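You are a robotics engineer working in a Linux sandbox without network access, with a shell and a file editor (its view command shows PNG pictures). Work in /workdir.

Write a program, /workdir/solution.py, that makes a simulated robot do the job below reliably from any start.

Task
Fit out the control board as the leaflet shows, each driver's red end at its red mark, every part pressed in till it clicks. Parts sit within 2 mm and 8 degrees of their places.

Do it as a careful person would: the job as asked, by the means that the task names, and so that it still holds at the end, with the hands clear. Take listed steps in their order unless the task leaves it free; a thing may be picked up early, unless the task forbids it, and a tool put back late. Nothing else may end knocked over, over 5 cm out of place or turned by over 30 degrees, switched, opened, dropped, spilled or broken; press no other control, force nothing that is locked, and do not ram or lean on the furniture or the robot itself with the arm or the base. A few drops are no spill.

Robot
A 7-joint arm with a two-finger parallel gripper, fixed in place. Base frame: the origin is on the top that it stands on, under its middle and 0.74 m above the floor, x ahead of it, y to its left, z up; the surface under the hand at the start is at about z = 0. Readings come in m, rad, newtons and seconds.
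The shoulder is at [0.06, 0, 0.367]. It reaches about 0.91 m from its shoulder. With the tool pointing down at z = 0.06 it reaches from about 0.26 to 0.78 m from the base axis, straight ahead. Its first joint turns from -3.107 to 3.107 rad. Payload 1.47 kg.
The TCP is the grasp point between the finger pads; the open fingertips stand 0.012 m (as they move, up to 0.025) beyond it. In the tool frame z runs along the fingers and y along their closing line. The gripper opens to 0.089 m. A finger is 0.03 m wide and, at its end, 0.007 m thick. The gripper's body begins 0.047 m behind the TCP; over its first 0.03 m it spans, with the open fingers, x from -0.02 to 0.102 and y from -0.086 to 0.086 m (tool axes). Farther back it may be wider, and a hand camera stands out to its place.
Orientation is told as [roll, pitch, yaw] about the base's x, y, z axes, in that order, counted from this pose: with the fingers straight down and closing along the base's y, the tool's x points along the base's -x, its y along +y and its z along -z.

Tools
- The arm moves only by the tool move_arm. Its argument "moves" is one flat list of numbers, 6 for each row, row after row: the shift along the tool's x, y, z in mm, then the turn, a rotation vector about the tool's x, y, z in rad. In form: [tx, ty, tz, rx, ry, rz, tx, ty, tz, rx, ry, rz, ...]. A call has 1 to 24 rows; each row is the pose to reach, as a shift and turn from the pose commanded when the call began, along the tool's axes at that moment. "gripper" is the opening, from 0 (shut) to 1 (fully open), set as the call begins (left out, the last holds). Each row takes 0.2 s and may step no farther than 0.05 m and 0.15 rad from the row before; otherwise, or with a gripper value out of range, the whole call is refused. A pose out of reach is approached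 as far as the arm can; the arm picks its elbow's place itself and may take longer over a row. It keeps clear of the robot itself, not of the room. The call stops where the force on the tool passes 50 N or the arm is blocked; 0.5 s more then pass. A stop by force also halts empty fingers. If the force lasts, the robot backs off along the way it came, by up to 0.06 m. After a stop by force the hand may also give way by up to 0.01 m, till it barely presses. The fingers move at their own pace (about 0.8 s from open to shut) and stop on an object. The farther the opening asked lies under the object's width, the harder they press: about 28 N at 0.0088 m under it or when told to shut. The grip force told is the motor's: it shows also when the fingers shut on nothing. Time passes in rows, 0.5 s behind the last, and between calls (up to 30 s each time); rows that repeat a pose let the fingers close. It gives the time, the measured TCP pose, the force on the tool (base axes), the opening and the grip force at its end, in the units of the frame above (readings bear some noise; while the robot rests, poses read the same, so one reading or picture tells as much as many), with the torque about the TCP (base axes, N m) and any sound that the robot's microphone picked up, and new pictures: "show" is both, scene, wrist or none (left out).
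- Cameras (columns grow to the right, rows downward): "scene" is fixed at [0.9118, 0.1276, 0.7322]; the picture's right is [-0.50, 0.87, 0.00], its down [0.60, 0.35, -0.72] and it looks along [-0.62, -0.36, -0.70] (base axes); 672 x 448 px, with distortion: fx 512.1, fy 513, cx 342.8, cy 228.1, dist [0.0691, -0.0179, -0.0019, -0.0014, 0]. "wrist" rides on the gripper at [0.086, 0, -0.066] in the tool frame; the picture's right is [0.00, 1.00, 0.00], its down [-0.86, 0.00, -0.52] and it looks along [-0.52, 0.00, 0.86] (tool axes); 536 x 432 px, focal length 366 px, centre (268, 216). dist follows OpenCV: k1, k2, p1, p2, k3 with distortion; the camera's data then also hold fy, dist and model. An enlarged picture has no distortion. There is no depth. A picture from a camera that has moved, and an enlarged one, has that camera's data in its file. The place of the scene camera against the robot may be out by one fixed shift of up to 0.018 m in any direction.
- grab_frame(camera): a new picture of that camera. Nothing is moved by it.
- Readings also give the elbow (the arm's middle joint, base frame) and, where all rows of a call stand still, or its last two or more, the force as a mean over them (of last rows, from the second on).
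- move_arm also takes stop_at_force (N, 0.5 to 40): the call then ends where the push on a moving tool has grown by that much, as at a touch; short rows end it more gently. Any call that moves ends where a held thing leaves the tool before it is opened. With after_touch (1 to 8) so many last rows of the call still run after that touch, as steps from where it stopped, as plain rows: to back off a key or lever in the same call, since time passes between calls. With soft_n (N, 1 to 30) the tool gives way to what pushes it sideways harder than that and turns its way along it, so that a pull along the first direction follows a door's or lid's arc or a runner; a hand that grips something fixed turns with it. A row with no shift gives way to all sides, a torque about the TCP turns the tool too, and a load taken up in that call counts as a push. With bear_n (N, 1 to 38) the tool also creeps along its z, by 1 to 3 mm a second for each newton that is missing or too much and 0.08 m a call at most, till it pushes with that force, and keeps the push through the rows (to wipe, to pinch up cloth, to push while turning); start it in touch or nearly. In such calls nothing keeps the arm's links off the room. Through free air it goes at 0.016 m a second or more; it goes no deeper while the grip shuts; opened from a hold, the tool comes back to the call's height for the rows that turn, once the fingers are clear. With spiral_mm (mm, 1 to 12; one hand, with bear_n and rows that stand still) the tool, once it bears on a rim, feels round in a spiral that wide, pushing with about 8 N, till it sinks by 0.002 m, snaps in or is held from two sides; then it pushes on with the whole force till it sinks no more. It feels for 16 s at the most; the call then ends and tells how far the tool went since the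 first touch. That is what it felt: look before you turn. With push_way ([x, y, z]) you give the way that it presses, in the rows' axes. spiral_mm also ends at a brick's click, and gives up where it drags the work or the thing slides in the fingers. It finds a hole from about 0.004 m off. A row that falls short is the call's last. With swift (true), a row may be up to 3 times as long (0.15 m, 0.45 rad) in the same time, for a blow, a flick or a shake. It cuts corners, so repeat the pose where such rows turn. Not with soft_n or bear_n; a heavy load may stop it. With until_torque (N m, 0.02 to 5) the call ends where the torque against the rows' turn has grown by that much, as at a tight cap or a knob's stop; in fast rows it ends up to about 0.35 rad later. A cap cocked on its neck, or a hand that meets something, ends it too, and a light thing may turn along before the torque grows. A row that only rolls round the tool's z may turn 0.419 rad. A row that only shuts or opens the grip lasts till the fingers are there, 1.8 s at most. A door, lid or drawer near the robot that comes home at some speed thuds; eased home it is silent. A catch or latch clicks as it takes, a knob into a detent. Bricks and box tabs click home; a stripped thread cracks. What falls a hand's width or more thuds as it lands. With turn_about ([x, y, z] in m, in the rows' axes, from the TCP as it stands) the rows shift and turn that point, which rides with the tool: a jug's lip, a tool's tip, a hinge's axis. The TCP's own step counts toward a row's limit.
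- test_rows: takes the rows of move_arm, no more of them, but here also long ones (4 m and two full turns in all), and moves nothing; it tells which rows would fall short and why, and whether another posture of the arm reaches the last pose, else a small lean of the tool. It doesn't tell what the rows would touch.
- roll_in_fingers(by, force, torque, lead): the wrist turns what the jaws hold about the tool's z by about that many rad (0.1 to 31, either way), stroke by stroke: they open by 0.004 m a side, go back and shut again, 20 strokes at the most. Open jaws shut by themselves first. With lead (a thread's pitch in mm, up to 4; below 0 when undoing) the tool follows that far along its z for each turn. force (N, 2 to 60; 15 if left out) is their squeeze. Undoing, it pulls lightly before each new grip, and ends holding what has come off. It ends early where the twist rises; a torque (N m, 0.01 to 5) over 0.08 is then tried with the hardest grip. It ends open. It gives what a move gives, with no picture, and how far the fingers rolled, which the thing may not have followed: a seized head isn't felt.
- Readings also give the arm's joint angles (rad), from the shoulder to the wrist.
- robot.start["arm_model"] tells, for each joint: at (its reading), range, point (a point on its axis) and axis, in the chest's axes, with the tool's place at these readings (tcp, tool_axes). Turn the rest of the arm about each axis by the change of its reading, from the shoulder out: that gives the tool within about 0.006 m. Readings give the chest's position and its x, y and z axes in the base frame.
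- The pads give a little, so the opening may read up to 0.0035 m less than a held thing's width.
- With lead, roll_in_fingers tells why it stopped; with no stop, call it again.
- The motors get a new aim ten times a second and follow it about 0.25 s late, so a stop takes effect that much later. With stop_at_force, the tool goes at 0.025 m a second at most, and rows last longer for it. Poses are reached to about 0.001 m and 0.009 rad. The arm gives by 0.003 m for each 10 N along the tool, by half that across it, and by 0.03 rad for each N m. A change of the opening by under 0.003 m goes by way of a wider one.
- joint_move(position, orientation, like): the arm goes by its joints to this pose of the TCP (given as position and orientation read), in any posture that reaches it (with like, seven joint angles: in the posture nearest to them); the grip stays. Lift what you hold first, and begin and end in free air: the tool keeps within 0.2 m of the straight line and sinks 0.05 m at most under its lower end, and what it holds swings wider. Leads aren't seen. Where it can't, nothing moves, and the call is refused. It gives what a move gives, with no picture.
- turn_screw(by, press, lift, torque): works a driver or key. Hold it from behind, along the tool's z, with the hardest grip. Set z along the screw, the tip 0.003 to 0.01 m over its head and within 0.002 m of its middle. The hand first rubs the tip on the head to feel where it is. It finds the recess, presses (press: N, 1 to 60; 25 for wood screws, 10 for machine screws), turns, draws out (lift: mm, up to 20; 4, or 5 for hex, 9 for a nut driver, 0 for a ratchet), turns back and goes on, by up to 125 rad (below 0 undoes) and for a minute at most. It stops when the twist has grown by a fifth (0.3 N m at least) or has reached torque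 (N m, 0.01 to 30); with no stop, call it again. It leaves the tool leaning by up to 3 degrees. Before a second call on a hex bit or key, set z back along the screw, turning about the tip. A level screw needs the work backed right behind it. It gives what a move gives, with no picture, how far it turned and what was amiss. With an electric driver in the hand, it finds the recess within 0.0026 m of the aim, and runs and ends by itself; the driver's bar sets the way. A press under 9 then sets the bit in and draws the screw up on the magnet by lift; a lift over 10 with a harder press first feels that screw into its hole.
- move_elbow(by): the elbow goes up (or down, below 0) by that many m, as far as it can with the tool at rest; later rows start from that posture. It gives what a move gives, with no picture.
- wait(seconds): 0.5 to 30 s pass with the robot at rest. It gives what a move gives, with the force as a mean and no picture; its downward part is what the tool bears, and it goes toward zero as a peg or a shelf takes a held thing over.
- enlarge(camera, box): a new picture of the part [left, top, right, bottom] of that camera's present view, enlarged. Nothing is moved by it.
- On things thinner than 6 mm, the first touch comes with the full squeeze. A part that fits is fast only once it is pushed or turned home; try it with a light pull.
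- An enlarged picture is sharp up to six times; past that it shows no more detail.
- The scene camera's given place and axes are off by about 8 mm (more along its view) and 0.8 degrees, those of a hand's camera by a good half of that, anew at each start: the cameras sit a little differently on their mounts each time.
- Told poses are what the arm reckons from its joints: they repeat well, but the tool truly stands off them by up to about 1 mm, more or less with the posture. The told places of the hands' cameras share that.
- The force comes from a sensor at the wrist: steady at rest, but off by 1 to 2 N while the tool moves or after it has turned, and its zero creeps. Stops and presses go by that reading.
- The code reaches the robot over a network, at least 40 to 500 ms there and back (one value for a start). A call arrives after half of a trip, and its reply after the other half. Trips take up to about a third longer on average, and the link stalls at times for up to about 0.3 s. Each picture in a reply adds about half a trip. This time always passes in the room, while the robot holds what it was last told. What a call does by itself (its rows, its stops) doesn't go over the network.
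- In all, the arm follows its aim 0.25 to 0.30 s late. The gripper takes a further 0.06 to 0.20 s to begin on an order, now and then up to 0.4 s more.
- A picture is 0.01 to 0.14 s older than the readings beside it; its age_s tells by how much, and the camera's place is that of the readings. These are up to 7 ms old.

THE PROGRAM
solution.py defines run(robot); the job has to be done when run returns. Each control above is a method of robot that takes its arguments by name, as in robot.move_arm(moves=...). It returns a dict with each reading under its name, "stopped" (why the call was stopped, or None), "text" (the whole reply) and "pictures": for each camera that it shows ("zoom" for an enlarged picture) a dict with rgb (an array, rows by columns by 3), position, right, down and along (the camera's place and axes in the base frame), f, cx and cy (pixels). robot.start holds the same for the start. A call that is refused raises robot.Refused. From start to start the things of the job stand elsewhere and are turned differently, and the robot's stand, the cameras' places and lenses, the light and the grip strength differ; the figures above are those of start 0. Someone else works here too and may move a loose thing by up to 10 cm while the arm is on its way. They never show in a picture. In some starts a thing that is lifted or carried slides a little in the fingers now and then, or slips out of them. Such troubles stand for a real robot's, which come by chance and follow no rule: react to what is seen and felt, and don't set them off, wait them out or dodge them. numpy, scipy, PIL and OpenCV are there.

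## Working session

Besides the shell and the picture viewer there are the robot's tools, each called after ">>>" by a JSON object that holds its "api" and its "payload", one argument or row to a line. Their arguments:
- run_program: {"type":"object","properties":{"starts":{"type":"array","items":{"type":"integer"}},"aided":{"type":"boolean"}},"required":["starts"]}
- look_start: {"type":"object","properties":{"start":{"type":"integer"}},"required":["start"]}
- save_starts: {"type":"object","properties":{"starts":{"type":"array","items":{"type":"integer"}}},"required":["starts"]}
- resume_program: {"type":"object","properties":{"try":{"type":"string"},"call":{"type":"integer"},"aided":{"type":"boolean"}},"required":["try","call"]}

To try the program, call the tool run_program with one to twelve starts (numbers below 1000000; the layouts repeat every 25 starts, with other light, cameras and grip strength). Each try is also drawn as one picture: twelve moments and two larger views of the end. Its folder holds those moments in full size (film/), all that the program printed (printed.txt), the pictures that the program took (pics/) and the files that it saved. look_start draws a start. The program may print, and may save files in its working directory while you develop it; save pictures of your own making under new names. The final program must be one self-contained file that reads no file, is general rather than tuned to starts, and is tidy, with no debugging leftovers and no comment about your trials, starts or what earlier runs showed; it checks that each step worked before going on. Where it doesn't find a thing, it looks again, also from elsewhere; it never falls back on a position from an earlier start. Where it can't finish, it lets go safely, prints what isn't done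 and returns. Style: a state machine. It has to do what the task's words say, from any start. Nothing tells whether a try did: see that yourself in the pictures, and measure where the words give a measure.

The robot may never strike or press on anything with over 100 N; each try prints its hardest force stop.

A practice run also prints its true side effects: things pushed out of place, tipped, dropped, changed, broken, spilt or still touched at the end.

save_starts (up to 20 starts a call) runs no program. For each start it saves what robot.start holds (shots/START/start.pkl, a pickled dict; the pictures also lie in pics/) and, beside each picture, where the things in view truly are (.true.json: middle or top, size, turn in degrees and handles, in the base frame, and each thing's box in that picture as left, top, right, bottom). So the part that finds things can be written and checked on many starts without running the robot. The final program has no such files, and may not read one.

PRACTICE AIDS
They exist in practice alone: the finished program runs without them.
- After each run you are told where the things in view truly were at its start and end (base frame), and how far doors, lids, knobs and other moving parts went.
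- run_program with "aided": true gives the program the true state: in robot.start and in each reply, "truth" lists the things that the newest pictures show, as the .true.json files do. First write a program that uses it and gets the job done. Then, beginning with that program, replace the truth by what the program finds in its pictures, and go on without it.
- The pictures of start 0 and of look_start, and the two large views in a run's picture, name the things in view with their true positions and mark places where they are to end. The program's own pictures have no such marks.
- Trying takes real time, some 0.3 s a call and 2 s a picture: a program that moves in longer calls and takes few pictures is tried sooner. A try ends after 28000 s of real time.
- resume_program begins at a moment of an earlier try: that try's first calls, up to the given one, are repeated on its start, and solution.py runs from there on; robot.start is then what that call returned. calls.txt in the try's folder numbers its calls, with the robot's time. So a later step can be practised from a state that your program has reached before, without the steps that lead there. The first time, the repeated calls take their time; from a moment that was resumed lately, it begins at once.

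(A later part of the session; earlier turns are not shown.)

```bash
cd /workdir; cat src/80_job.py
```

```text
# ----------------------------------------------------------------------------
# The job, as a state machine.
# ----------------------------------------------------------------------------

TOUCH, PULL = 4.0, 9.0          # N that count as a touch, and as a light pull
PRESSES = (4, 7, 11, 15, 19, 24, 30)   # N with which a part is pressed, one after the other
# Where a part is tried beside its seat as seen: along the camera's line of sight, and across it.
POKES = np.array([(0, 0), (0, 0), (0.8, 0), (-0.8, 0), (0, 0.8), (0, -0.8), (1.6, 0), (-1.6, 0)])
LOOKING = 50.0                  # the opening at which the fingers leave the view free
MOST_ATTEMPTS, MOST_TROUBLES = 16, 50   # for one socket, and in all
SEARCH_DISTANCES = (330, 250, 430)


class Job:
    """Each state is a method that does its step, checks it and gives the next state."""

    def __init__(self, robot):
        self.arm = Arm(robot)
        self.world = World(self.arm)
        self.sight, self.planner = Sight(self.world), Planner(self.world)
        self.socket = self.part = self.carry = None
        self.goal = None         # the socket, or None while a part is only being put out of the way
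        self.seat = self.bias = None   # where the held part is to go, and how far beside that it is aimed
        self.misjudged = 0.0     # by how much the held part has been felt to be lower than it is seen
        self.way_out = []        # poses by which the hand leaves where it is
        self.last_seen = None    # where a part was before it went missing
        self.attempts = self.searches = self.carries = self.pokes = self.troubles = 0
        self.given_up = []

    def run(self):
        state = self.rise
        while state:
            try:
                state = state()
            except (Trouble, self.arm.robot.Refused, ValueError, cv2.error) as trouble:
                print(f"Trouble: {trouble}.")
                self.troubles += 1
                if self.troubles > (MOST_TROUBLES + 5 if self.socket else 5):
                    state = self.report
                elif self.socket:
                    state = self.recover

    # Getting to know the bench

    def rise(self):
        arm = self.arm
        if not arm.slide(shifted(arm.aim, EZ * max(TALL + 60 - arm.aim[2, 3], 1))):
            arm.slide(shifted(arm.aim, -20 * unit(arm.aim[:3, 3] * [1, 1, 0])))
        return self.find_board

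    def find_board(self):
        return self.find_leaflet if self.sight.find_board() else self.report

    def find_leaflet(self):
        return self.calibrate if self.sight.find_leaflet() else self.report

    def calibrate(self):
        return self.survey if self.sight.calibrate() else self.report

    def survey(self):
        self.sight.survey(380, lambda: False)
        return self.choose

    # Choosing a part

    def candidates(self):
        return [p for p in self.world.loose if p.kind is self.socket.kind]

    def choose(self):
        world = self.world
        socket = next((s for s in SOCKETS if s not in world.seated and s not in self.given_up), None)
        if socket is None or self.troubles > MOST_TROUBLES:
            return self.finish
        if socket is not self.socket:
            self.socket, self.attempts, self.searches, self.carries, self.planner.failures = socket, 0, 0, 0, []
        if self.attempts >= MOST_ATTEMPTS:
            return self.give_up
        if not self.candidates():
            return self.search
        mouth = apply(world.board.T, socket.seat[:3, 3])
        self.part, self.goal = min(self.candidates(), key=lambda p: np.linalg.norm(p.middle - mouth)
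                                   + 2000 * max(0.8 - p.match.support, 0)), socket
        if blocker := self.planner.covering(socket, self.part):
            self.part, self.goal = blocker, None
        return self.inspect

    def search(self):
        """Look at what could not be made out, then over the bench again."""
        sight, kind = self.sight, self.socket.kind
        if self.searches == len(SEARCH_DISTANCES):
            return self.give_up
        self.arm.grip(WIDEST)
        if self.last_seen is not None and sight.look_at(self.last_seen, WIDE_VIEWS):
            sight.scan()
        for stray in [s for s in self.world.strays if kind in s.kind.kinds][:4]:
            eyes = [apply(self.arm.tool, CAMERA[:3, 3])]
            while not self.candidates() and len(eyes) < 3 and sight.look_at(stray.middle, shun=eyes, without=[stray]):
                eyes.append(apply(self.arm.tool, CAMERA[:3, 3]))
                sight.scan()
        if not self.candidates():
            sight.survey(SEARCH_DISTANCES[self.searches], self.candidates, self.last_seen)
            self.searches += 1
        return self.choose

    def give_up(self):
        self.given_up.append(self.socket)
        return self.choose

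    def inspect(self):
        """Take a close look at the part and at what lies round it."""
        part, sight = self.part, self.sight
        self.attempts += 1
        self.last_seen = part.middle
        self.arm.grip(max(self.arm.asked, LOOKING))
        eyes = []
        for _ in range(3):
            if not sight.look_at(self.last_seen, shun=eyes, without=[part]):
                break
            eyes.append(apply(self.arm.tool, CAMERA[:3, 3]))
            found = [p for p in sight.scan(self.last_seen) if p.kind is part.kind]
            nearest = min(found, key=lambda p: np.linalg.norm(p.middle - self.last_seen), default=None)
            if nearest and np.linalg.norm(nearest.middle - self.last_seen) < 25:
                self.part = nearest
                return self.plan
            if part not in self.world.loose and not any(np.linalg.norm(s.middle - self.last_seen) < 25 for s in self.world.strays):
                break
        if part in self.world.loose:
            self.world.loose.remove(part)
        return self.choose

    def plan(self):
        """Plan a carry. Where there is none, make room: take a neighbour away, or push the part into the open."""
        if self.attempts > MOST_ATTEMPTS:
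            return self.choose
        planner, part = self.planner, self.part
        self.carry = planner.plan(part, self.goal, REGRASP * (1 + self.carries / 2))
        if self.carry:
            return self.reach
        for other in planner.neighbours(part, self.goal):
            if planner.plan(other, None):
                self.part, self.goal = other, None
                return self.inspect
        return self.rake

    def rake(self):
        arm, part = self.arm, self.part
        push = self.planner.rake(part)
        if push is None:
            self.attempts += 3
            return self.choose
        (above, start, end), joints = push
        self.planner.failures.append(start)
        arm.grip(0)
        if not self.world.travel(above, joints):
            return self.choose
        self.way_out = [above]
        self.touch_down(start)
        begin, stroke = arm.aim, end[:3, 3] - start[:3, 3]
        arm.slide(shifted(begin, stroke), step=4.0, stop_at_force=PULL)
        done = arm.aim[:3, 3] - begin[:3, 3]
        part.T = shifted(part.T, unit(done) * max(np.linalg.norm(done) - 8, 0))
        back = shifted(arm.aim, -unit(stroke) * min(np.linalg.norm(done), 8))
        self.way_out = [back, shifted(back, 50 * EZ)]
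        self.withdraw()
        return self.inspect

    # Taking it

    def reach(self):
        arm, part, carry = self.arm, self.part, self.carry
        far, _, tool = carry.taking.path()
        arm.grip(carry.width + SPARE)
        if self.world.travel(far, carry.taking.joints):
            match = self.sight.refit(part, part.T, twist=0.03)
            if match.followed and np.linalg.norm(match.T[:3, 3] - part.T[:3, 3]) < 4:
                part.T = match.T
                return self.grasp
        self.planner.failures.append(tool)
        return self.choose

    def touch_down(self, *way):
        """Go along a way with care. A touch just short of its end is eased off, an earlier one is trouble."""
        arm = self.arm
        if not arm.slide(*way, step=5.0, stop_at_force=TOUCH):
            arm.slide(shifted(arm.aim, 0.6 * EZ))
        if np.linalg.norm(arm.aim[:3, 3] - way[-1][:3, 3]) > 2.5:
            self.planner.failures.append(way[-1])
            raise Trouble("the hand met something on its way")

    def grasp(self):
        arm, world, part, carry = self.arm, self.world, self.part, self.carry
        far, near, tool = carry.taking.path(part.T)
        self.way_out = [near, far]
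        self.touch_down(far, near, tool)
        match = self.sight.refit(part, part.T)
        if match.quality < 0.3 and not match.followed:
            raise Trouble("the part is no longer between the fingers")
        part.grip = inverse(arm.tool) @ (match.T if match.followed else part.T)
        arm.grip(0)
        if not self.holds():
            self.planner.failures.append(tool)
            raise Trouble("the fingers did not close on the part")
        world.loose.remove(part)
        world.held = part
        return self.lift

    def lift(self):
        """Raise the part with a light pull. One that is fast in its own socket is left there."""
        arm, world, part = self.arm, self.world, self.part
        self.carries += 1
        if not arm.slide(self.way_out[0], step=3.0, stop_at_force=PULL) and self.holds():
            if self.goal and any(is_home(part.T, seat) for seat in world.seats(self.goal)):
                self.seat = part.T
                return self.release
            if not arm.slide(self.way_out[0], step=3.0, stop_at_force=2 * PULL):
                self.planner.failures.append(arm.aim)
                world.loose.append(self.let_go())
                raise Trouble("the part is caught")
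        self.withdraw()
        return self.bring

    def holds(self):
        return -4.5 < self.arm.opening - self.carry.width < 1.5 and self.arm.opening > 2

    def withdraw(self):
        if self.way_out:
            way, self.way_out = self.way_out, []
            self.arm.slide(*way, step=10.0)

    def after_slip(self, shift=1.5, twist=3 * DEG):
        """Measure how the part sits in the hand. Gives the state that deals with a slip, if there was one."""
        if self.arm.stopped:
            self.arm.rest()
        if self.arm.opening < 2:
            raise Trouble("the part has slipped out of the fingers")
        if not self.holds() or not self.sight.measure_grip():
            return self.lay_down
        slip = difference(self.part.grip, inverse(self.carry.leaving.grasp))
        return self.replan if np.linalg.norm(slip[:3]) > shift or np.linalg.norm(slip[3:]) > twist else None

    def bring(self):
        carry = self.carry
        if state := self.after_slip():
            return state
        if not self.world.travel(carry.leaving.path()[0], carry.leaving.joints):
            self.planner.failures.append(carry.leaving.path()[2])
            return self.replan
        if state := self.after_slip():
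            return state
        carry.leaving.grasp = inverse(self.part.grip)
        far, near, _ = carry.leaving.path()
        self.way_out = [near, far]
        return self.arrive if carry.final else self.set_down

    def replan(self):
        """Plan on from the way that the part really sits in the hand."""
        self.withdraw()
        self.attempts += 0.5
        if self.attempts > MOST_ATTEMPTS:
            return self.lay_down
        for goal in dict.fromkeys((self.goal, None)):
            if carry := self.planner.plan(self.part, goal, REGRASP * (1 + self.carries / 2), self.carry.width):
                self.carry = carry
                return self.bring
        return self.lay_down

    def set_down(self):
        far, near, tool = self.carry.leaving.path()
        self.touch_down(far, near, shifted(tool, 3 * EZ))
        self.arm.slide(shifted(tool, -3 * EZ), step=0.5, stop_at_force=2.0)
        self.world.loose.append(self.let_go())
        self.withdraw()
        return self.inspect if self.goal else self.choose

    def lay_down(self):
        """Put the part on an open spot just as it sits in the hand, to be found anew."""
        arm, world = self.arm, self.world
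        self.withdraw()
        poses = np.array([flat_pose(x, y, yaw, 110) @ pose(FINGERS_DOWN) for x, y, _ in self.planner.free_spots(self.part)
                          for yaw in np.arange(8) * math.pi / 4])
        joints, cost = self.sight.rate_viewpoints(poses)
        if not any(np.isfinite(cost[k]) and world.travel(poses[k], joints[k]) for k in np.argsort(cost)[:6]):
            raise Trouble("there is no free way for the part")
        self.way_out, self.last_seen = [arm.aim], arm.aim[:3, 3] * [1, 1, 0]
        arm.slide(shifted(arm.aim, EZ * (fingertip(arm.opening) + 1 - arm.aim[2, 3])), step=1.5, stop_at_force=2.5)
        self.let_go()
        self.withdraw()
        return self.look_for_it

    def let_go(self):
        part, self.world.held = self.world.held, None
        part.T = self.arm.tool @ part.grip
        self.arm.grip(max(self.carry.width, self.arm.opening) + SPARE)
        return part

    # Fitting it

    def sight_seat(self):
        """The part's seat as the camera has it from here."""
        return self.sight.board_from_here(self.socket) @ inverse(self.world.board.T) @ self.carry.leaving.part_pose

    def hover(self, gap):
        """Go to where the part's foot is so far above the socket."""
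        arm = self.arm
        goal = shifted(self.seat, (self.part.kind.foot + gap) * EZ + self.bias) @ inverse(self.part.grip)
        lag = difference(arm.aim, arm.tool)
        if not arm.slide(nudged(goal, 0.5 * lag * [1, 1, 0, 1, 1, 1]), step=2.0, stop_at_force=TOUCH):
            arm.slide(shifted(arm.aim, EZ))

    def arrive(self):
        far, near, _ = self.carry.leaving.path()
        self.bias, self.misjudged, self.pokes = np.zeros(3), 0.0, 0
        self.touch_down(far, shifted(near, 2 * EZ))
        self.seat = self.sight_seat()
        self.hover(3.0)
        return self.align

    def align(self):
        """Bring the part's foot just over the socket's mouth, by sight."""
        arm, part = self.arm, self.part
        self.seat = self.sight_seat()
        for _ in range(4):
            if state := self.after_slip(3.0, 6 * DEG):
                return state
            miss = difference(arm.tool @ part.grip, shifted(self.seat, self.bias))
            beside = (miss[:3] + part.kind.foot * np.cross(EZ, miss[3:]))[:2]
            if np.linalg.norm(beside) < 0.4 and np.linalg.norm(miss[3:]) < 1.5 * DEG:
                break
            self.hover(2.0)
        return self.press

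    def press(self):
        """Lower the part into its socket and press ever harder as long as it yields, till it clicks."""
        arm, part, clicks = self.arm, self.part, self.arm.clicks
        home = shifted(arm.aim, EZ * ((self.seat - arm.tool @ part.grip)[2, 3] + self.misjudged))

        def push(force):
            arm.slide(shifted(home, -EZ * (1.5 + GIVE * force)), step=0.6, stop_at_force=force)

        for force in PRESSES:
            push(force)
            if arm.clicks > clicks:
                push(PULL)
                return self.release
            sunk = part.kind.foot - (arm.aim - home)[2, 3]
            if (force > TOUCH and sunk < 0.12 * force - 0.4) or not arm.stopped or not self.holds():
                break
        return self.feel

    def feel(self):
        """The part has not clicked. If it stands on the rim its height is known, and so the aim can be bettered."""
        arm, part = self.arm, self.part
        self.pokes += 1
        self.after_slip()
        self.seat, T = self.sight_seat(), arm.tool @ part.grip
        ray, height = T[:3, 3] - apply(arm.tool, CAMERA[:3, 3]), T[2, 3] - self.seat[2, 3] - part.kind.foot
        if -1.5 < height < 3:
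            self.misjudged = 0.8 * height
        lifted = arm.slide(shifted(arm.aim, EZ * max(2 + self.misjudged - height, 1)), step=1.0, stop_at_force=PULL)
        if not lifted and is_home(T, self.seat):
            return self.release
        if self.pokes == len(POKES):
            self.planner.failures.append(self.carry.leaving.path()[2])
            return self.lay_down
        self.bias = self.misjudged * ray / ray[2] + turn(EZ * heading(ray))[:, :2] @ POKES[self.pokes]
        self.hover(2.0)
        return self.align

    def release(self):
        """Let go, and see that the part sits in its place."""
        part, world, sight = self.let_go(), self.world, self.sight
        self.withdraw()
        part.T = min(world.seats(self.socket), key=lambda T: np.linalg.norm(difference(T, self.seat)[3:]))
        world.seated[self.socket], eyes = part, []
        for _ in range(3):
            match = sight.refit(part, part.T)
            if match.followed and is_home(match.T, part.T):
                return self.choose
            eyes.append(apply(self.arm.tool, CAMERA[:3, 3]))
            sight.look_at(part.middle, shun=eyes, without=[part])
        del world.seated[self.socket]
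        self.last_seen = part.middle
        return self.look_for_it

    # When things go wrong, and at the end

    def recover(self):
        """Get clear, and go on from what is then in the hand."""
        arm, world = self.arm, self.world
        arm.rest()
        if world.held and arm.opening > 2:
            return self.replan if self.holds() and self.troubles <= MOST_TROUBLES else self.lay_down
        if world.held:
            self.last_seen, world.held = apply(arm.tool, world.held.grip[:3, 3]) * [1, 1, 0], None
            self.withdraw()
            return self.look_for_it
        if arm.asked == 0 and arm.opening > 2:
            arm.grip(arm.opening + SPARE)
        self.withdraw()
        return self.choose

    def look_for_it(self):
        """See where a part has come to lie that left the hand."""
        self.attempts += 1
        self.arm.grip(WIDEST)
        if self.sight.look_at(self.last_seen, WIDE_VIEWS):
            self.sight.scan()
        return self.choose

    def finish(self):
        """Raise the hand well clear."""
        arm = self.arm
        joints = self.world.aloft(arm.joints)[-1]
        self.world.travel(arm.kinematics.forward(joints[None])[0][0], joints)
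        return self.report

    def report(self):
        if self.world.held:
            self.arm.slide(shifted(self.arm.aim, -EZ * self.arm.aim[2, 3]), step=1.5, stop_at_force=2.5)
            self.let_go()
            self.arm.slide(shifted(self.arm.aim, 50 * EZ))
        missing = [s.name for s in SOCKETS if s not in self.world.seated]
        print(f"Not done: {', '.join(missing)}." if missing else "All parts are fitted.")


def is_home(T, seat):
    miss = difference(T, seat)
    return np.linalg.norm(miss[:2]) < 2.0 and abs(miss[2]) < 2.0 and np.linalg.norm(miss[3:]) < 8 * DEG


def run(robot):
    Job(robot).run()
```

```bash
cd /workdir; cat src/60_sight.py src/50_world.py
```

```text
# ----------------------------------------------------------------------------
# Looking: finding the board, the leaflet, the racks and the parts.
# ----------------------------------------------------------------------------

# Colours that parts are spotted by, and the colours on the board that may pass for them.
FAMILIES, LOOKALIKES = ([[MATERIALS.index(m) for m in names.split()] for names in group] for group in (
    ("blue", "gold yellow orange", "red", "green", "purple"), ("blue teal", "yellow red", "red", "green", "blue")))
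SURE = 0.72   # the quality of a match that needs no second thought
CLOSE_VIEWS = [(170, 0, 0.0), (170, -15, 0.3), (170, 20, 0.5), (230, 0, 0.6), (230, -20, 0.8), (230, 31, 1.0),
               (230, 50, 1.2), (320, -20, 1.6), (320, 0, 1.6), (320, 45, 1.8)]   # distance, pitch in degrees, cost
WIDE_VIEWS = [(330, 15, 0.0), (330, 0, 0.2), (330, 31, 0.3), (400, -15, 0.8)]


def viewpoint(target, distance, pitch, azimuth):
    """The pose of the tool in which its camera looks straight at a point."""
    R = turn(EZ * azimuth) @ turn(EY * pitch * DEG) @ FINGERS_DOWN
    return pose(R, target - R @ apply(CAMERA, (0, 0, distance)))


def over(thing, point, margin=0.0):
    """Whether a point lies above or in a thing that stands level."""
    local, shape = apply(inverse(thing.T), point)[..., :2], thing.kind.shape
    return ((local > shape.low[:2] - margin) & (local < shape.high[:2] + margin)).all(-1)


def paint(mask, view, thing, boxes):
    for corners in apply(thing.T, thing.kind.shape.corners[boxes]):
        if ((corners - view.eye) @ view.T[:3, 2]).min() > 20:
            cv2.fillConvexPoly(mask, cv2.convexHull(view.project(corners).round().astype(np.int32)), 1)


class Sight:
    def __init__(self, world):
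        self.world, self.arm = world, world.arm
        self.lens = View(self.arm.robot.start["pictures"]["wrist"])
        self.correction, self.gains = np.eye(4), None   # of the camera's place and of its colours

    # Pictures

    def view_of(self, picture, *without):
        gains = TABLE_COLOUR * 255 / np.median(picture["rgb"], axis=(0, 1)) if self.gains is None else self.gains
        view = View(picture, self.correction, gains)
        self.arm.tool = view.tool   # the camera's place is told more steadily than the tool's
        view.hiding = self.world.things(*without) + [Thing(hand(round(self.arm.opening - 1.5)), view.tool)]
        held = self.world.held
        if held and held not in without:
            view.hiding.append(Thing(held.kind, view.tool @ held.grip))
        return view

    def snap(self):
        """A whole picture. Only the hand, the stand and the leaflet count as hiding things."""
        world = self.world
        small = [t for t in world.things() if t not in (world.stand, world.leaflet)]
        return self.view_of(self.arm.robot.grab_frame(camera="wrist")["pictures"]["wrist"], *small)

    def zoom(self, point, size, *without):
        """An enlarged picture of what lies round a point, size mm across."""
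        lens = self.lens
        lens.T = self.arm.tool @ CAMERA @ self.correction
        whole = np.array([lens.width, lens.height])
        extent = whole * np.clip(size * lens.scale_at(point) / lens.height, 1 / 6, 1)
        corner = np.clip(lens.project(point) - extent / 2, 0, whole - extent)
        reply = self.arm.robot.enlarge(camera="wrist", box=[round(x) for x in (*corner, *(corner + extent))])
        return self.view_of(reply["pictures"]["zoom"], *without)

    def close_up(self, part, T):
        return self.zoom(apply(T, part.kind.shape.middle), 2 * part.kind.shape.radius + 8, part)

    def refit(self, part, T, view=None, twist=0.02):
        """Fit a part closely, near a pose that it should have."""
        view = view or self.close_up(part, T)
        prior = stiffness(2.0, twist, view.tool[:3, :3])
        rough = fit_edges(part.kind.shape, T, [view], stiffness(1.0, twist, view.tool[:3, :3]), (2.0, 1.2))[0]
        return Match(part.kind, rough, view, prior, (0.8, 0.5, 0.35, 0.3), limit=900)

    def measure_grip(self):
        """Find how the held part sits between the fingers. Tells whether it was made out."""
        part = self.world.held
        view = self.close_up(part, self.arm.tool @ part.grip)
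        T, twist = view.tool @ part.grip, (0.02, 0.06, 0.02)
        match = self.refit(part, T, view, twist)
        if not match.followed or np.linalg.norm(match.T[:3, 3] - T[:3, 3]) > 1.5:
            wider = self.zoom(apply(T, part.kind.shape.middle), 2 * part.kind.shape.radius + 24, part)
            turns = [turn(view.tool[:3, 1] * angle * DEG) @ T[:3, :3] for angle in range(-90, 91, 10)]
            found = recognise(part.kind, wider, apply(T, part.kind.shape.middle), turns)
            if found.merit > Match(part.kind, match.T, wider, match.weight, (0.4,)).merit + 10:
                match = self.refit(part, found.T, None, twist)
        if match.followed:
            part.grip = inverse(view.tool) @ match.T
        return match.followed

    def board_from_here(self, socket):
        """The board's pose as the camera has it from where it is now."""
        board = self.world.board
        T, centre, prior = board.T, apply(board.T, socket.seat[:3, 3]), stiffness(1.5, 0.008)
        views = [self.zoom(centre, size, board) for size in (95, 42)]
        T = fit_edges(BOARD.shape, T, views[:1], prior, (2.5, 1.5, 0.8), limit=1500)[0]
        T, _, support = fit_edges(BOARD.shape, T, views, prior, (0.6, 0.4, 0.3), board.T, 3000)
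        return T if support > 0.45 else board.T

    # Where to look from

    def rate_viewpoints(self, poses):
        """Postures for the poses, and what it costs to go there."""
        obstacles = self.world.obstacles(floor=self.world.unknown)
        joints, cost = self.world.postures(poses, obstacles)
        cost += 0.08 * np.abs(joints - self.arm.joints).sum(1)
        return joints, np.where(self.world.hand().clearance(poses, obstacles, 15.0) > 12, cost, np.inf)

    def look_at(self, point, views=CLOSE_VIEWS, azimuth=None, shun=(), without=()):
        """Point the camera at a point, from the wanted side or at least not from a shunned one."""
        options = list(itertools.product(views, np.arange(16) * math.pi / 8))
        poses = np.array([viewpoint(point, distance, pitch, a) for (distance, pitch, _), a in options])
        joints, cost = self.rate_viewpoints(poses)
        targets, hiders = point + 9 * np.array([EX, -EX, EY, -EY, -0.5 * EZ]), self.world.things(*without)
        for k in np.flatnonzero(np.isfinite(cost)):
            eye, ((_, _, extra), a) = apply(poses[k], CAMERA[:3, 3]), options[k]
            cost[k] += extra + 4 * np.mean(first_hit(hiders, eye, targets - eye) < 0.97)
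            cost[k] += 0 if azimuth is None else 2 * abs(wrap(a - azimuth))
            cost[k] += sum(3 * max(1 - np.linalg.norm(unit(eye - point) - unit(other - point)) / 0.7, 0) for other in shun)
        return any(np.isfinite(cost[k]) and self.world.travel(poses[k], joints[k]) for k in np.argsort(cost)[:8])

    # The fixed things

    def find_board(self):
        start = self.arm.robot.start["pictures"]["scene"]
        scene = View(start, gains=TABLE_COLOUR.mean() * 255 / np.median(start["rgb"]))
        scene.hiding = [self.world.stand]
        yaws, axis = np.arange(0, 180, 5) * DEG, self.arm.kinematics.points[0] * [1, 1, 0]
        guesses = [T[:3, 3] for _, T in find_footprints(BOARD, [scene], axis, 700, yaws, 4.0)[:2]]
        ahead = heading(self.arm.tool[:3, 3] - axis)
        guesses += [axis + turn(EZ * (ahead + a)) @ (380 * EX) for a in (0, 0.7, -0.7)]
        for guess in guesses:
            if not self.look_at(guess, [(450, 31, 0), (450, 15, 0.3)]):
                continue
            view = self.snap()
            score, T = find_footprints(BOARD, [view], guess, 360, yaws)[0]
            if score > 0.3:
                self.balance(view, T)
                view = self.zoom(T[:3, 3], 190)
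                patch, prior = Patch(view, T[:3, 3], 125, 1.0), stiffness(4, (0.02, 0.02, 0.06))
                fits = [fit_edges(BOARD.shape, T @ pose(turn(EZ * a)), [view], prior, (5, 3, 2, 1)) for a in (0, math.pi)]
                T, _, support = max(fits, key=lambda fit: patch.compare(BOARD.shape, fit[0], BOARD.colours)[0])
                if support > 0.4:
                    self.world.board = Thing(BOARD, flat_pose(*view.on_level(view.project(T[:3, 3]), 0)[:2], heading(T[:3, 0])))
                    return True
        return False

    def balance(self, view, board):
        """Set the colours by the bare table round the board."""
        points = np.array([(x, y, 0) for x in range(-200, 201, 8) for y in range(-160, 161, 8)
                           if abs(x) > 115 or abs(y) > 70], float)
        points = apply(board, points)
        colours = view.sample(view.project(points[view.sees(points)])[None], 1.5)[0] / view.gains
        brightness = colours.sum(1)
        tint = np.median(colours / brightness[:, None], axis=0)
        self.gains = TABLE_COLOUR / (tint * np.percentile(brightness, 70))

    def find_leaflet(self):
        world, views = self.world, []
        board = world.board.T
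        yaws = heading(board[:3, 0]) + np.arange(-40, 41, 2) * DEG
        for x in (0, -140, 140, -280, 280):
            if not self.look_at(apply(board, (x, 150, 0)), [(520, 20, 0), (520, 0, 0.2), (460, 31, 0.4)],
                                azimuth=heading(-board[:3, 1])):
                continue
            views.append(self.snap())
            score, T = find_footprints(LEAFLET, views, apply(board, (0, 180, 0)), 480, yaws, 4.0)[0]
            prior = stiffness((10, 10, 0.5), (0.003, 0.003, 0.05))
            T, weight, _ = fit_edges(LEAFLET.shape, centred_leaflet(T @ LEAFLET_LEAN, views), views, prior, (10, 6, 4, 3))
            if score > 0.45 and np.linalg.inv(weight)[:2, :2].trace() < 9:
                world.leaflet, world.unknown = Thing(LEAFLET, T), LOW
                return True
        return False

    def calibrate(self):
        """Look at the board from all round, and work out where it is and how the camera sits."""
        board, sightings = self.world.board, []
        guess = board.T

        def misfit(x):
            correction, T = nudged(np.eye(4), x[:6]), nudged(guess, x[6:])
            return np.concatenate([root @ difference(told @ correction @ seen, T) for told, seen, root in sightings]
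                                  + [x[:3] / 4, x[3:6] / 0.012, [T[2, 3] / 0.5], T[2, :2] / 0.002])

        for distance, pitch, azimuth in ((250, 20, 0), (220, 0, 1.5), (220, -15, 0), (220, 0, -1.5), (220, 38, 3.14),
                                         (220, -10, 2.4)):
            if not self.look_at(board.middle, [(distance, pitch, 0), (distance + 60, 15, 1)],
                                heading(-guess[:3, 1]) + azimuth, without=[board]):
                continue
            view = self.zoom(board.middle, 170, board)
            T = Patch(view, board.middle, 160, 1.0).slide(BOARD.shape, board.T, BOARD.colours)[1]
            T, weight, support = fit_edges(BOARD.shape, T, [view], stiffness(5, 0.02), (3, 2, 1.5, 1, 0.7, 0.5), limit=900)
            if support > 0.62:
                spread = np.linalg.inv(weight) + np.linalg.inv(stiffness(0.3, 0.001))
                sightings.append((view.told, inverse(view.T) @ T, np.linalg.cholesky(np.linalg.inv(spread)).T))
                x = least_squares(misfit, np.zeros(12), x_scale=[1, 1, 1, 0.01, 0.01, 0.01] * 2, loss="soft_l1", f_scale=3).x
                self.correction, board.T = nudged(np.eye(4), x[:6]), nudged(guess, x[6:])
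        return len(sightings) >= 3

    # The loose things

    def survey(self, distance, finished, first=None):
        """Look over the work area, always where most is still unseen, till all is seen or it is finished."""
        world = self.world
        (x0, y0), (x1, y1) = WORK_AREA
        cells, targets = (apply(world.board.T, [(x, y, 8) for x in np.arange(x0 + rim, x1 - rim + 1, step)
                                                for y in np.arange(y0 + rim, y1 - rim + 1, step)])
                          for rim, step in ((0, 25), (75, 100)))
        cells = cells[Solid.joined([t.kind.solid.at(t.T) for t in (world.stand, world.leaflet)]).distances(cells).min(1) > 0]
        poses = np.array([viewpoint(target, distance, pitch, a) for target in targets for pitch in (-10, 20, 45)
                          for a in (np.arange(6) + distance / 100) * math.pi / 3])
        joints, cost = self.rate_viewpoints(poses)
        poses, joints, cost = (x[np.isfinite(cost)] for x in (poses, joints, cost))
        covers = np.array([self.coverage(T, cells) for T in poses])
        worth = np.ones(len(cells)) if first is None else 1 + 30 / (1 + (np.linalg.norm(cells - first, axis=1) / 100) ** 4)
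        while not finished():
            gain = covers @ worth
            best = np.argmax(gain / (2 + cost + 0.1 * np.abs(joints - self.arm.joints).sum(1)))
            if gain[best] < 3:
                return
            if world.travel(poses[best], joints[best]):
                self.scan()
                worth[covers[best]] = 0
            covers[best] = False

    def coverage(self, tool, cells):
        """The cells that a picture from this pose shows well."""
        lens, world = self.lens, self.world
        lens.T, lens.hiding = tool @ CAMERA, [world.stand, world.leaflet, Thing(hand(round(self.arm.opening)), tool)]
        offsets = cells - lens.eye
        ranges = np.linalg.norm(offsets, axis=1)
        return lens.sees(cells, 25) & (ranges < 520) & (-offsets[:, 2] > 0.55 * ranges)

    def scan(self, focus=None):
        """Bring what is known of the things in view up to date. Those near the focus are looked at anew.
        Gives the parts that were recognised."""
        world, view = self.world, self.snap()
        self.update_racks(view)
        hsv = to_hsv(view.image(0.8))
        vivid = hsv[..., 1] * hsv[..., 2] > 0.06
        colours = [vivid & (np.max([likeness(hsv, m) for m in family], axis=0) > 0.5) for family in FAMILIES]
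        for part in list(world.loose):
            if view.sees(part.middle + 14 * np.array([EX, -EX, EY, -EY]), 3).all():
                near = focus is not None and np.linalg.norm(part.middle - focus) < (70 if part.range > 260 else 12)
                if near or not self.still_there(view, colours, part):
                    world.loose.remove(part)
        world.strays = [s for s in world.strays if not view.sees(s.middle[None], 25)[0]]
        found, tried = [], np.zeros(hsv.shape[:2], bool)
        while blob := self.next_blob(view, hsv, colours, tried):
            pixels, whole = blob
            tried[pixels[:, 1], pixels[:, 0]] = True
            (x, y), size, angle = cv2.minAreaRect(view.on_level(pixels, 12)[:, :2].astype(np.float32))
            local = apply(inverse(world.board.T), (x, y, 0))[:2]
            ours = max(size) < 70 and (local > WORK_AREA[0] - 40).all() and (local < WORK_AREA[1] + 40).all()
            shares = {m: likeness(hsv[pixels[:, 1], pixels[:, 0]], m).mean() for family in FAMILIES for m in family}
            kinds = [k for k in PART_KINDS if shares[k.colours[0]] > 0.25 or (len(k.colours) > 1 and shares[k.colours[1]] > 0.5)]
            part = self.identify(view, pixels.mean(0), kinds) if ours and whole else None
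            if part:
                world.loose = [p for p in world.loose if np.linalg.norm(p.middle - part.middle) > 9] + [part]
                found.append(part)
            elif whole or not ours:
                stray = Kind("stray", [box("none", *np.add(size, 2), (0, min(max(size) + 5, 32)))], spacing=100.0)
                stray.kinds = kinds if ours else []
                world.strays.append(Thing(stray, flat_pose(x, y, angle * DEG)))
        world.strays = [s for s in world.strays if all(np.linalg.norm(s.middle - p.middle) > 16 for p in world.loose)]
        return [p for p in found if p in world.loose]

    def still_there(self, view, colours, part):
        own, mask = part.kind.colours[0], np.zeros((view.height, view.width), np.uint8)
        paint(mask, view, part, part.kind.shape.material == own)
        pixels = np.argwhere(mask)[:, ::-1]
        if not len(pixels):
            return True
        others = first_hit(self.world.things(part), view.eye, view.on_level(pixels, part.middle[2]) - view.eye) > 0.97
        shown = np.any(colours, axis=0)[mask > 0]
        return others.mean() < 0.4 or shown[others].mean() > 0.35

    def next_blob(self, view, hsv, colours, tried):
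        """The largest patch of a part's colour that no known thing accounts for: its pixels, and
        whether the picture shows all of it."""
        world, best, most = self.world, None, 22.0
        known, board = np.zeros((2, view.height, view.width), np.uint8)
        for part in world.loose + list(world.seated.values()):
            paint(known, view, part, np.s_[:])
        paint(board, view, world.board, [0])
        margin = np.ones((2 * round(2 + 900 / max(view.eye[2], 100)) + 1,) * 2, np.uint8)
        for lookalikes, mask in zip(LOOKALIKES, colours):
            explained = known.copy()
            paint(explained, view, world.board, np.isin(BOARD.shape.material, lookalikes))
            explained = cv2.dilate(explained, margin) > 0
            explained |= (board > 0) & (likeness(hsv, MATERIALS.index("pcb")) > 0.3)
            mask = cv2.morphologyEx((mask & ~explained & ~tried).astype(np.uint8), cv2.MORPH_CLOSE, np.ones((3, 3), np.uint8))
            count, labels, stats, centres = cv2.connectedComponentsWithStats(mask)
            points = view.on_level(centres, 12)
            for k in np.flatnonzero(stats[1:, 4] > 14) + 1:
                area = stats[k, 4] / view.scale_at(points[k]) ** 2
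                if area > most and np.linalg.norm(points[k] - view.eye) < 700 and view.sees(points[k][None])[0]:
                    pixels = np.argwhere((labels == k) & ~tried)[:, ::-1]
                    if len(pixels) > 14:
                        best, most = (pixels, view.shows(pixels, 3).all()), area
        return best

    def identify(self, wide, pixel, kinds):
        """The part that shows at a pixel of a whole picture, if it is of one of the kinds."""
        world = self.world
        raised = any(over(t, wide.on_level(pixel, 20), 3) for t in world.racks + [world.board])
        middles = {k: wide.on_level(pixel, 30 if k is STICK else 20 if raised else 9) for k in kinds}
        if not kinds:
            return None
        view = self.zoom(wide.on_level(pixel, 15), 56, *world.strays, *world.racks)
        matches = [recognise(k, view, middles[k], [turn(EZ * yaw) @ T[:3, :3] for T, _ in k.rests
                                                   for yaw in np.arange(24) * 15 * DEG]) for k in kinds]
        best = max(matches, key=lambda m: m.merit)
        if best.quality < SURE:
            anyhow = Rotation.random(900, random_state=0).as_matrix()
            best = max(best, recognise(best.kind, view, middles[best.kind], anyhow), key=lambda m: m.merit)
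        best = self.settle(best, view)
        fixed = Solid.joined([TABLE, BOARD.solid.at(world.board.T)]).with_berth(0)
        body = Solid.of(best.kind.shape.boxes[:1]).clearance(best.T[None], fixed)[0]
        if not best.good or body < -0.025 * np.linalg.norm(best.T[:3, 3] - view.eye):
            return None
        part = Thing(best.kind, best.T)
        part.match, part.range = best, np.linalg.norm(part.middle - view.eye)
        return part

    def settle(self, match, view):
        """Set a match down on what bears it, if it lies as a part at rest does."""
        kind, middle = match.kind, apply(match.T, match.kind.shape.middle)
        rest = max((T for T, _ in kind.rests), key=lambda T: T[2, :3] @ match.T[2, :3])
        R = match.T[:3, :3] @ aligning(rest[2, :3], match.T[2, :3])
        T = pose(R, middle - R @ kind.shape.middle)
        racks = self.world.racks
        levels = [] if any(over(rack, middle, -3) for rack in racks) else [0.0]
        if any(over(rack, middle, 4) for rack in racks):
            levels += [RACK_TOP] + [RACK_TOP - kind.foot] * bool(rest[2, 2] > 0.99)
        ray, prior = middle - view.eye, stiffness((1.5, 1.5, 0.25), (0.004, 0.004, 0.1))
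        drops = [drop for drop in kind.lowest(T) - np.array(levels) if abs(drop) < 3.5 + 0.025 * np.linalg.norm(ray)]
        if rest[2, :3] @ match.T[2, :3] < math.cos(9 * DEG) or not drops:
            return match
        level = max((Match(kind, shifted(T, -drop * ray / ray[2]), view, prior, (0.8, 0.5, 0.35)) for drop in drops),
                    key=lambda m: m.merit)
        return level if level.quality > match.quality - 0.05 and level.support > match.support - 0.12 else match

    def update_racks(self, view):
        world = self.world
        top = np.array([(x, y, RACK_TOP) for x in range(-72, 73, 8) for y in (-13, 13)], float)
        for rack in list(world.racks):
            points = apply(rack.T, top)
            points = points[view.sees(points, 3)]
            if len(points) > 12 and view.likeness(points[None], "grey").mean() < 0.3:
                world.racks.remove(rack)
        centre = view.on_level(view.centre, RACK_TOP)
        reach = 3 * round(np.linalg.norm(centre - view.eye) * 0.36)
        for score, T in find_footprints(RACK, [view], centre, reach, np.arange(0, 180, 4) * DEG):
            same = [rack for rack in world.racks if over(rack, apply(T, top), 2).mean() > 0.2]
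            if score < 0.36 or any(rack.score > score + 0.1 or rack.eye is view.T for rack in same):
                continue
            T, _, support = fit_edges(RACK.shape, T, [view], stiffness((5, 5, 0.3), (0.002, 0.002, 0.05)), (7, 4, 2.5, 1.5))
            if support > 0.3:
                rack = Thing(RACK, T)
                rack.score, rack.eye = score, view.T
                world.racks = [r for r in world.racks if r not in same] + [rack]

# ----------------------------------------------------------------------------
# What is known of the bench, and moving through it.
# ----------------------------------------------------------------------------

TALL, LOW = 280.0, 42.0   # nothing on the bench is higher than the first, no loose thing higher than the second


class Thing:
    def __init__(self, kind, T):
        self.kind, self.T = kind, T

    @property
    def middle(self):
        return apply(self.T, self.kind.shape.middle)


class World:
    def __init__(self, arm):
        self.arm, self.stand = arm, Thing(STAND, np.eye(4))
        self.board = self.leaflet = None
        self.racks, self.loose, self.strays = [], [], []
        self.seated = {}       # socket: part
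        self.held = None       # a part; its grip is its pose in the tool's frame
        self.unknown = TALL    # below this height there may be things that have not been seen

    def things(self, *without):
        every = [self.stand, self.board, self.leaflet, *self.racks, *self.loose, *self.strays, *self.seated.values()]
        return [t for t in every if t is not None and t not in without]

    def obstacles(self, *without, floor=0.0):
        solids = [t.kind.solid.at(t.T) for t in self.things(*without)]
        solids.append(Solid.of([box("none", 4000, 4000, (-100, floor))], 0.3))
        if self.board:
            solids.append(FENCE.solid.at(self.board.T))
        return Solid.joined(solids)

    def seats(self, socket):
        """The poses that a part may have in a socket."""
        return [self.board.T @ socket.seat @ flat_pose(0, 0, yaw) for yaw in (0, math.pi)[:1 + socket.kind.symmetric]]

    def hand(self):
        """The hand as it is now, with what it holds."""
        solids = [hand(round(self.arm.opening)).solid]
        return Solid.joined(solids + ([self.held.kind.solid.at(self.held.grip)] if self.held else []))

    def arm_clearance(self, joints, obstacles):
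        middles, radii = self.arm.kinematics.balls(joints)
        return (obstacles.distances(middles).min(2) - radii).min(1)

    def postures(self, poses, obstacles):
        """Joint angles for the poses and how awkward they are; infinitely so where the arm has no room."""
        joints, awkward = self.arm.kinematics.inverse(poses)
        return joints, np.where(self.arm_clearance(joints, obstacles) > 5, awkward, np.inf)

    def passable(self, start, end, moving, obstacles):
        """Whether there is room on the way from one posture to another; less will do near the ends."""
        count = int(np.abs(end - start) @ (700, 700, 500, 500, 250, 250, 110) / 12) + 3
        joints = np.linspace(start, end, min(count, 160))
        poses = self.arm.kinematics.forward(joints)[0]
        room = np.minimum(moving.clearance(poses, obstacles, 15.0), self.arm_clearance(joints, obstacles))
        way = np.r_[0, np.linalg.norm(np.diff(poses[:, :3, 3], axis=0), axis=1).cumsum()]
        return (room > np.minimum(12, np.minimum(room[0] + 0.1 * way, room[-1] + 0.1 * (way[-1] - way))) - 1).all()

    def aloft(self, joints):
        """This posture, and postures ever higher above it and nearer to the middle of the arm's reach."""
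        kinematics, found = self.arm.kinematics, [joints]
        T = kinematics.forward(joints[None])[0][0]
        radial = (T[:3, 3] - kinematics.points[0]) * [1, 1, 0]
        inward = unit(radial) * np.clip(np.linalg.norm(radial), 330, 500) - radial
        upright = rotvec(aligning(T[:3, 2], -EZ))
        for rise, share in ((40, 0), (90, 0.3), (180, 0.6), (max(380 - T[2, 3], 190), 1)):
            goal = nudged(T, np.r_[rise * EZ + share * inward, share * upright])
            (higher,), (awkward,) = kinematics.inverse(goal[None], near=found[-1])
            if np.isfinite(awkward):
                found.append(higher)
        return found

    def route(self, end):
        """The lowest free way to a posture, as a list of postures; None if there is none."""
        start, moving, obstacles = self.arm.joints, self.hand(), self.obstacles(floor=self.unknown)
        if self.passable(start, end, moving, obstacles):
            return [end]
        ladders = []
        for rungs in (self.aloft(start), self.aloft(end)):
            ladders.append(rungs[:1])
            for rung in rungs[1:]:
                if self.passable(ladders[-1][-1], rung, moving, obstacles):
                    ladders[-1].append(rung)
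        up, down = ladders
        for i, k in sorted(itertools.product(range(len(up)), range(len(down))), key=sum)[1:]:
            if self.passable(up[i], down[k], moving, obstacles):
                way, short = [start] + up[1:i + 1] + down[k::-1], []
                while len(way) > 1:
                    skip = next((n for n in range(len(way) - 1, 1, -1)
                                 if self.passable(way[0], way[n], moving, obstacles)), 1)
                    short.append(way[skip])
                    way = way[skip:]
                return short
        return None

    def travel(self, goal, joints):
        """Take the tool to a pose, in the given posture. Tells whether a way was found."""
        way = self.route(joints)
        return way is not None and all(self.swing(q, goal if q is way[-1] else None) for q in way)

    def swing(self, joints, goal=None, splits=2):
        arm = self.arm
        if arm.swing(arm.kinematics.forward(joints[None])[0][0] if goal is None else goal, joints):
            return True
        return splits > 0 and self.swing((arm.joints + joints) / 2, None, splits - 1) and self.swing(joints, goal, splits - 1)
```

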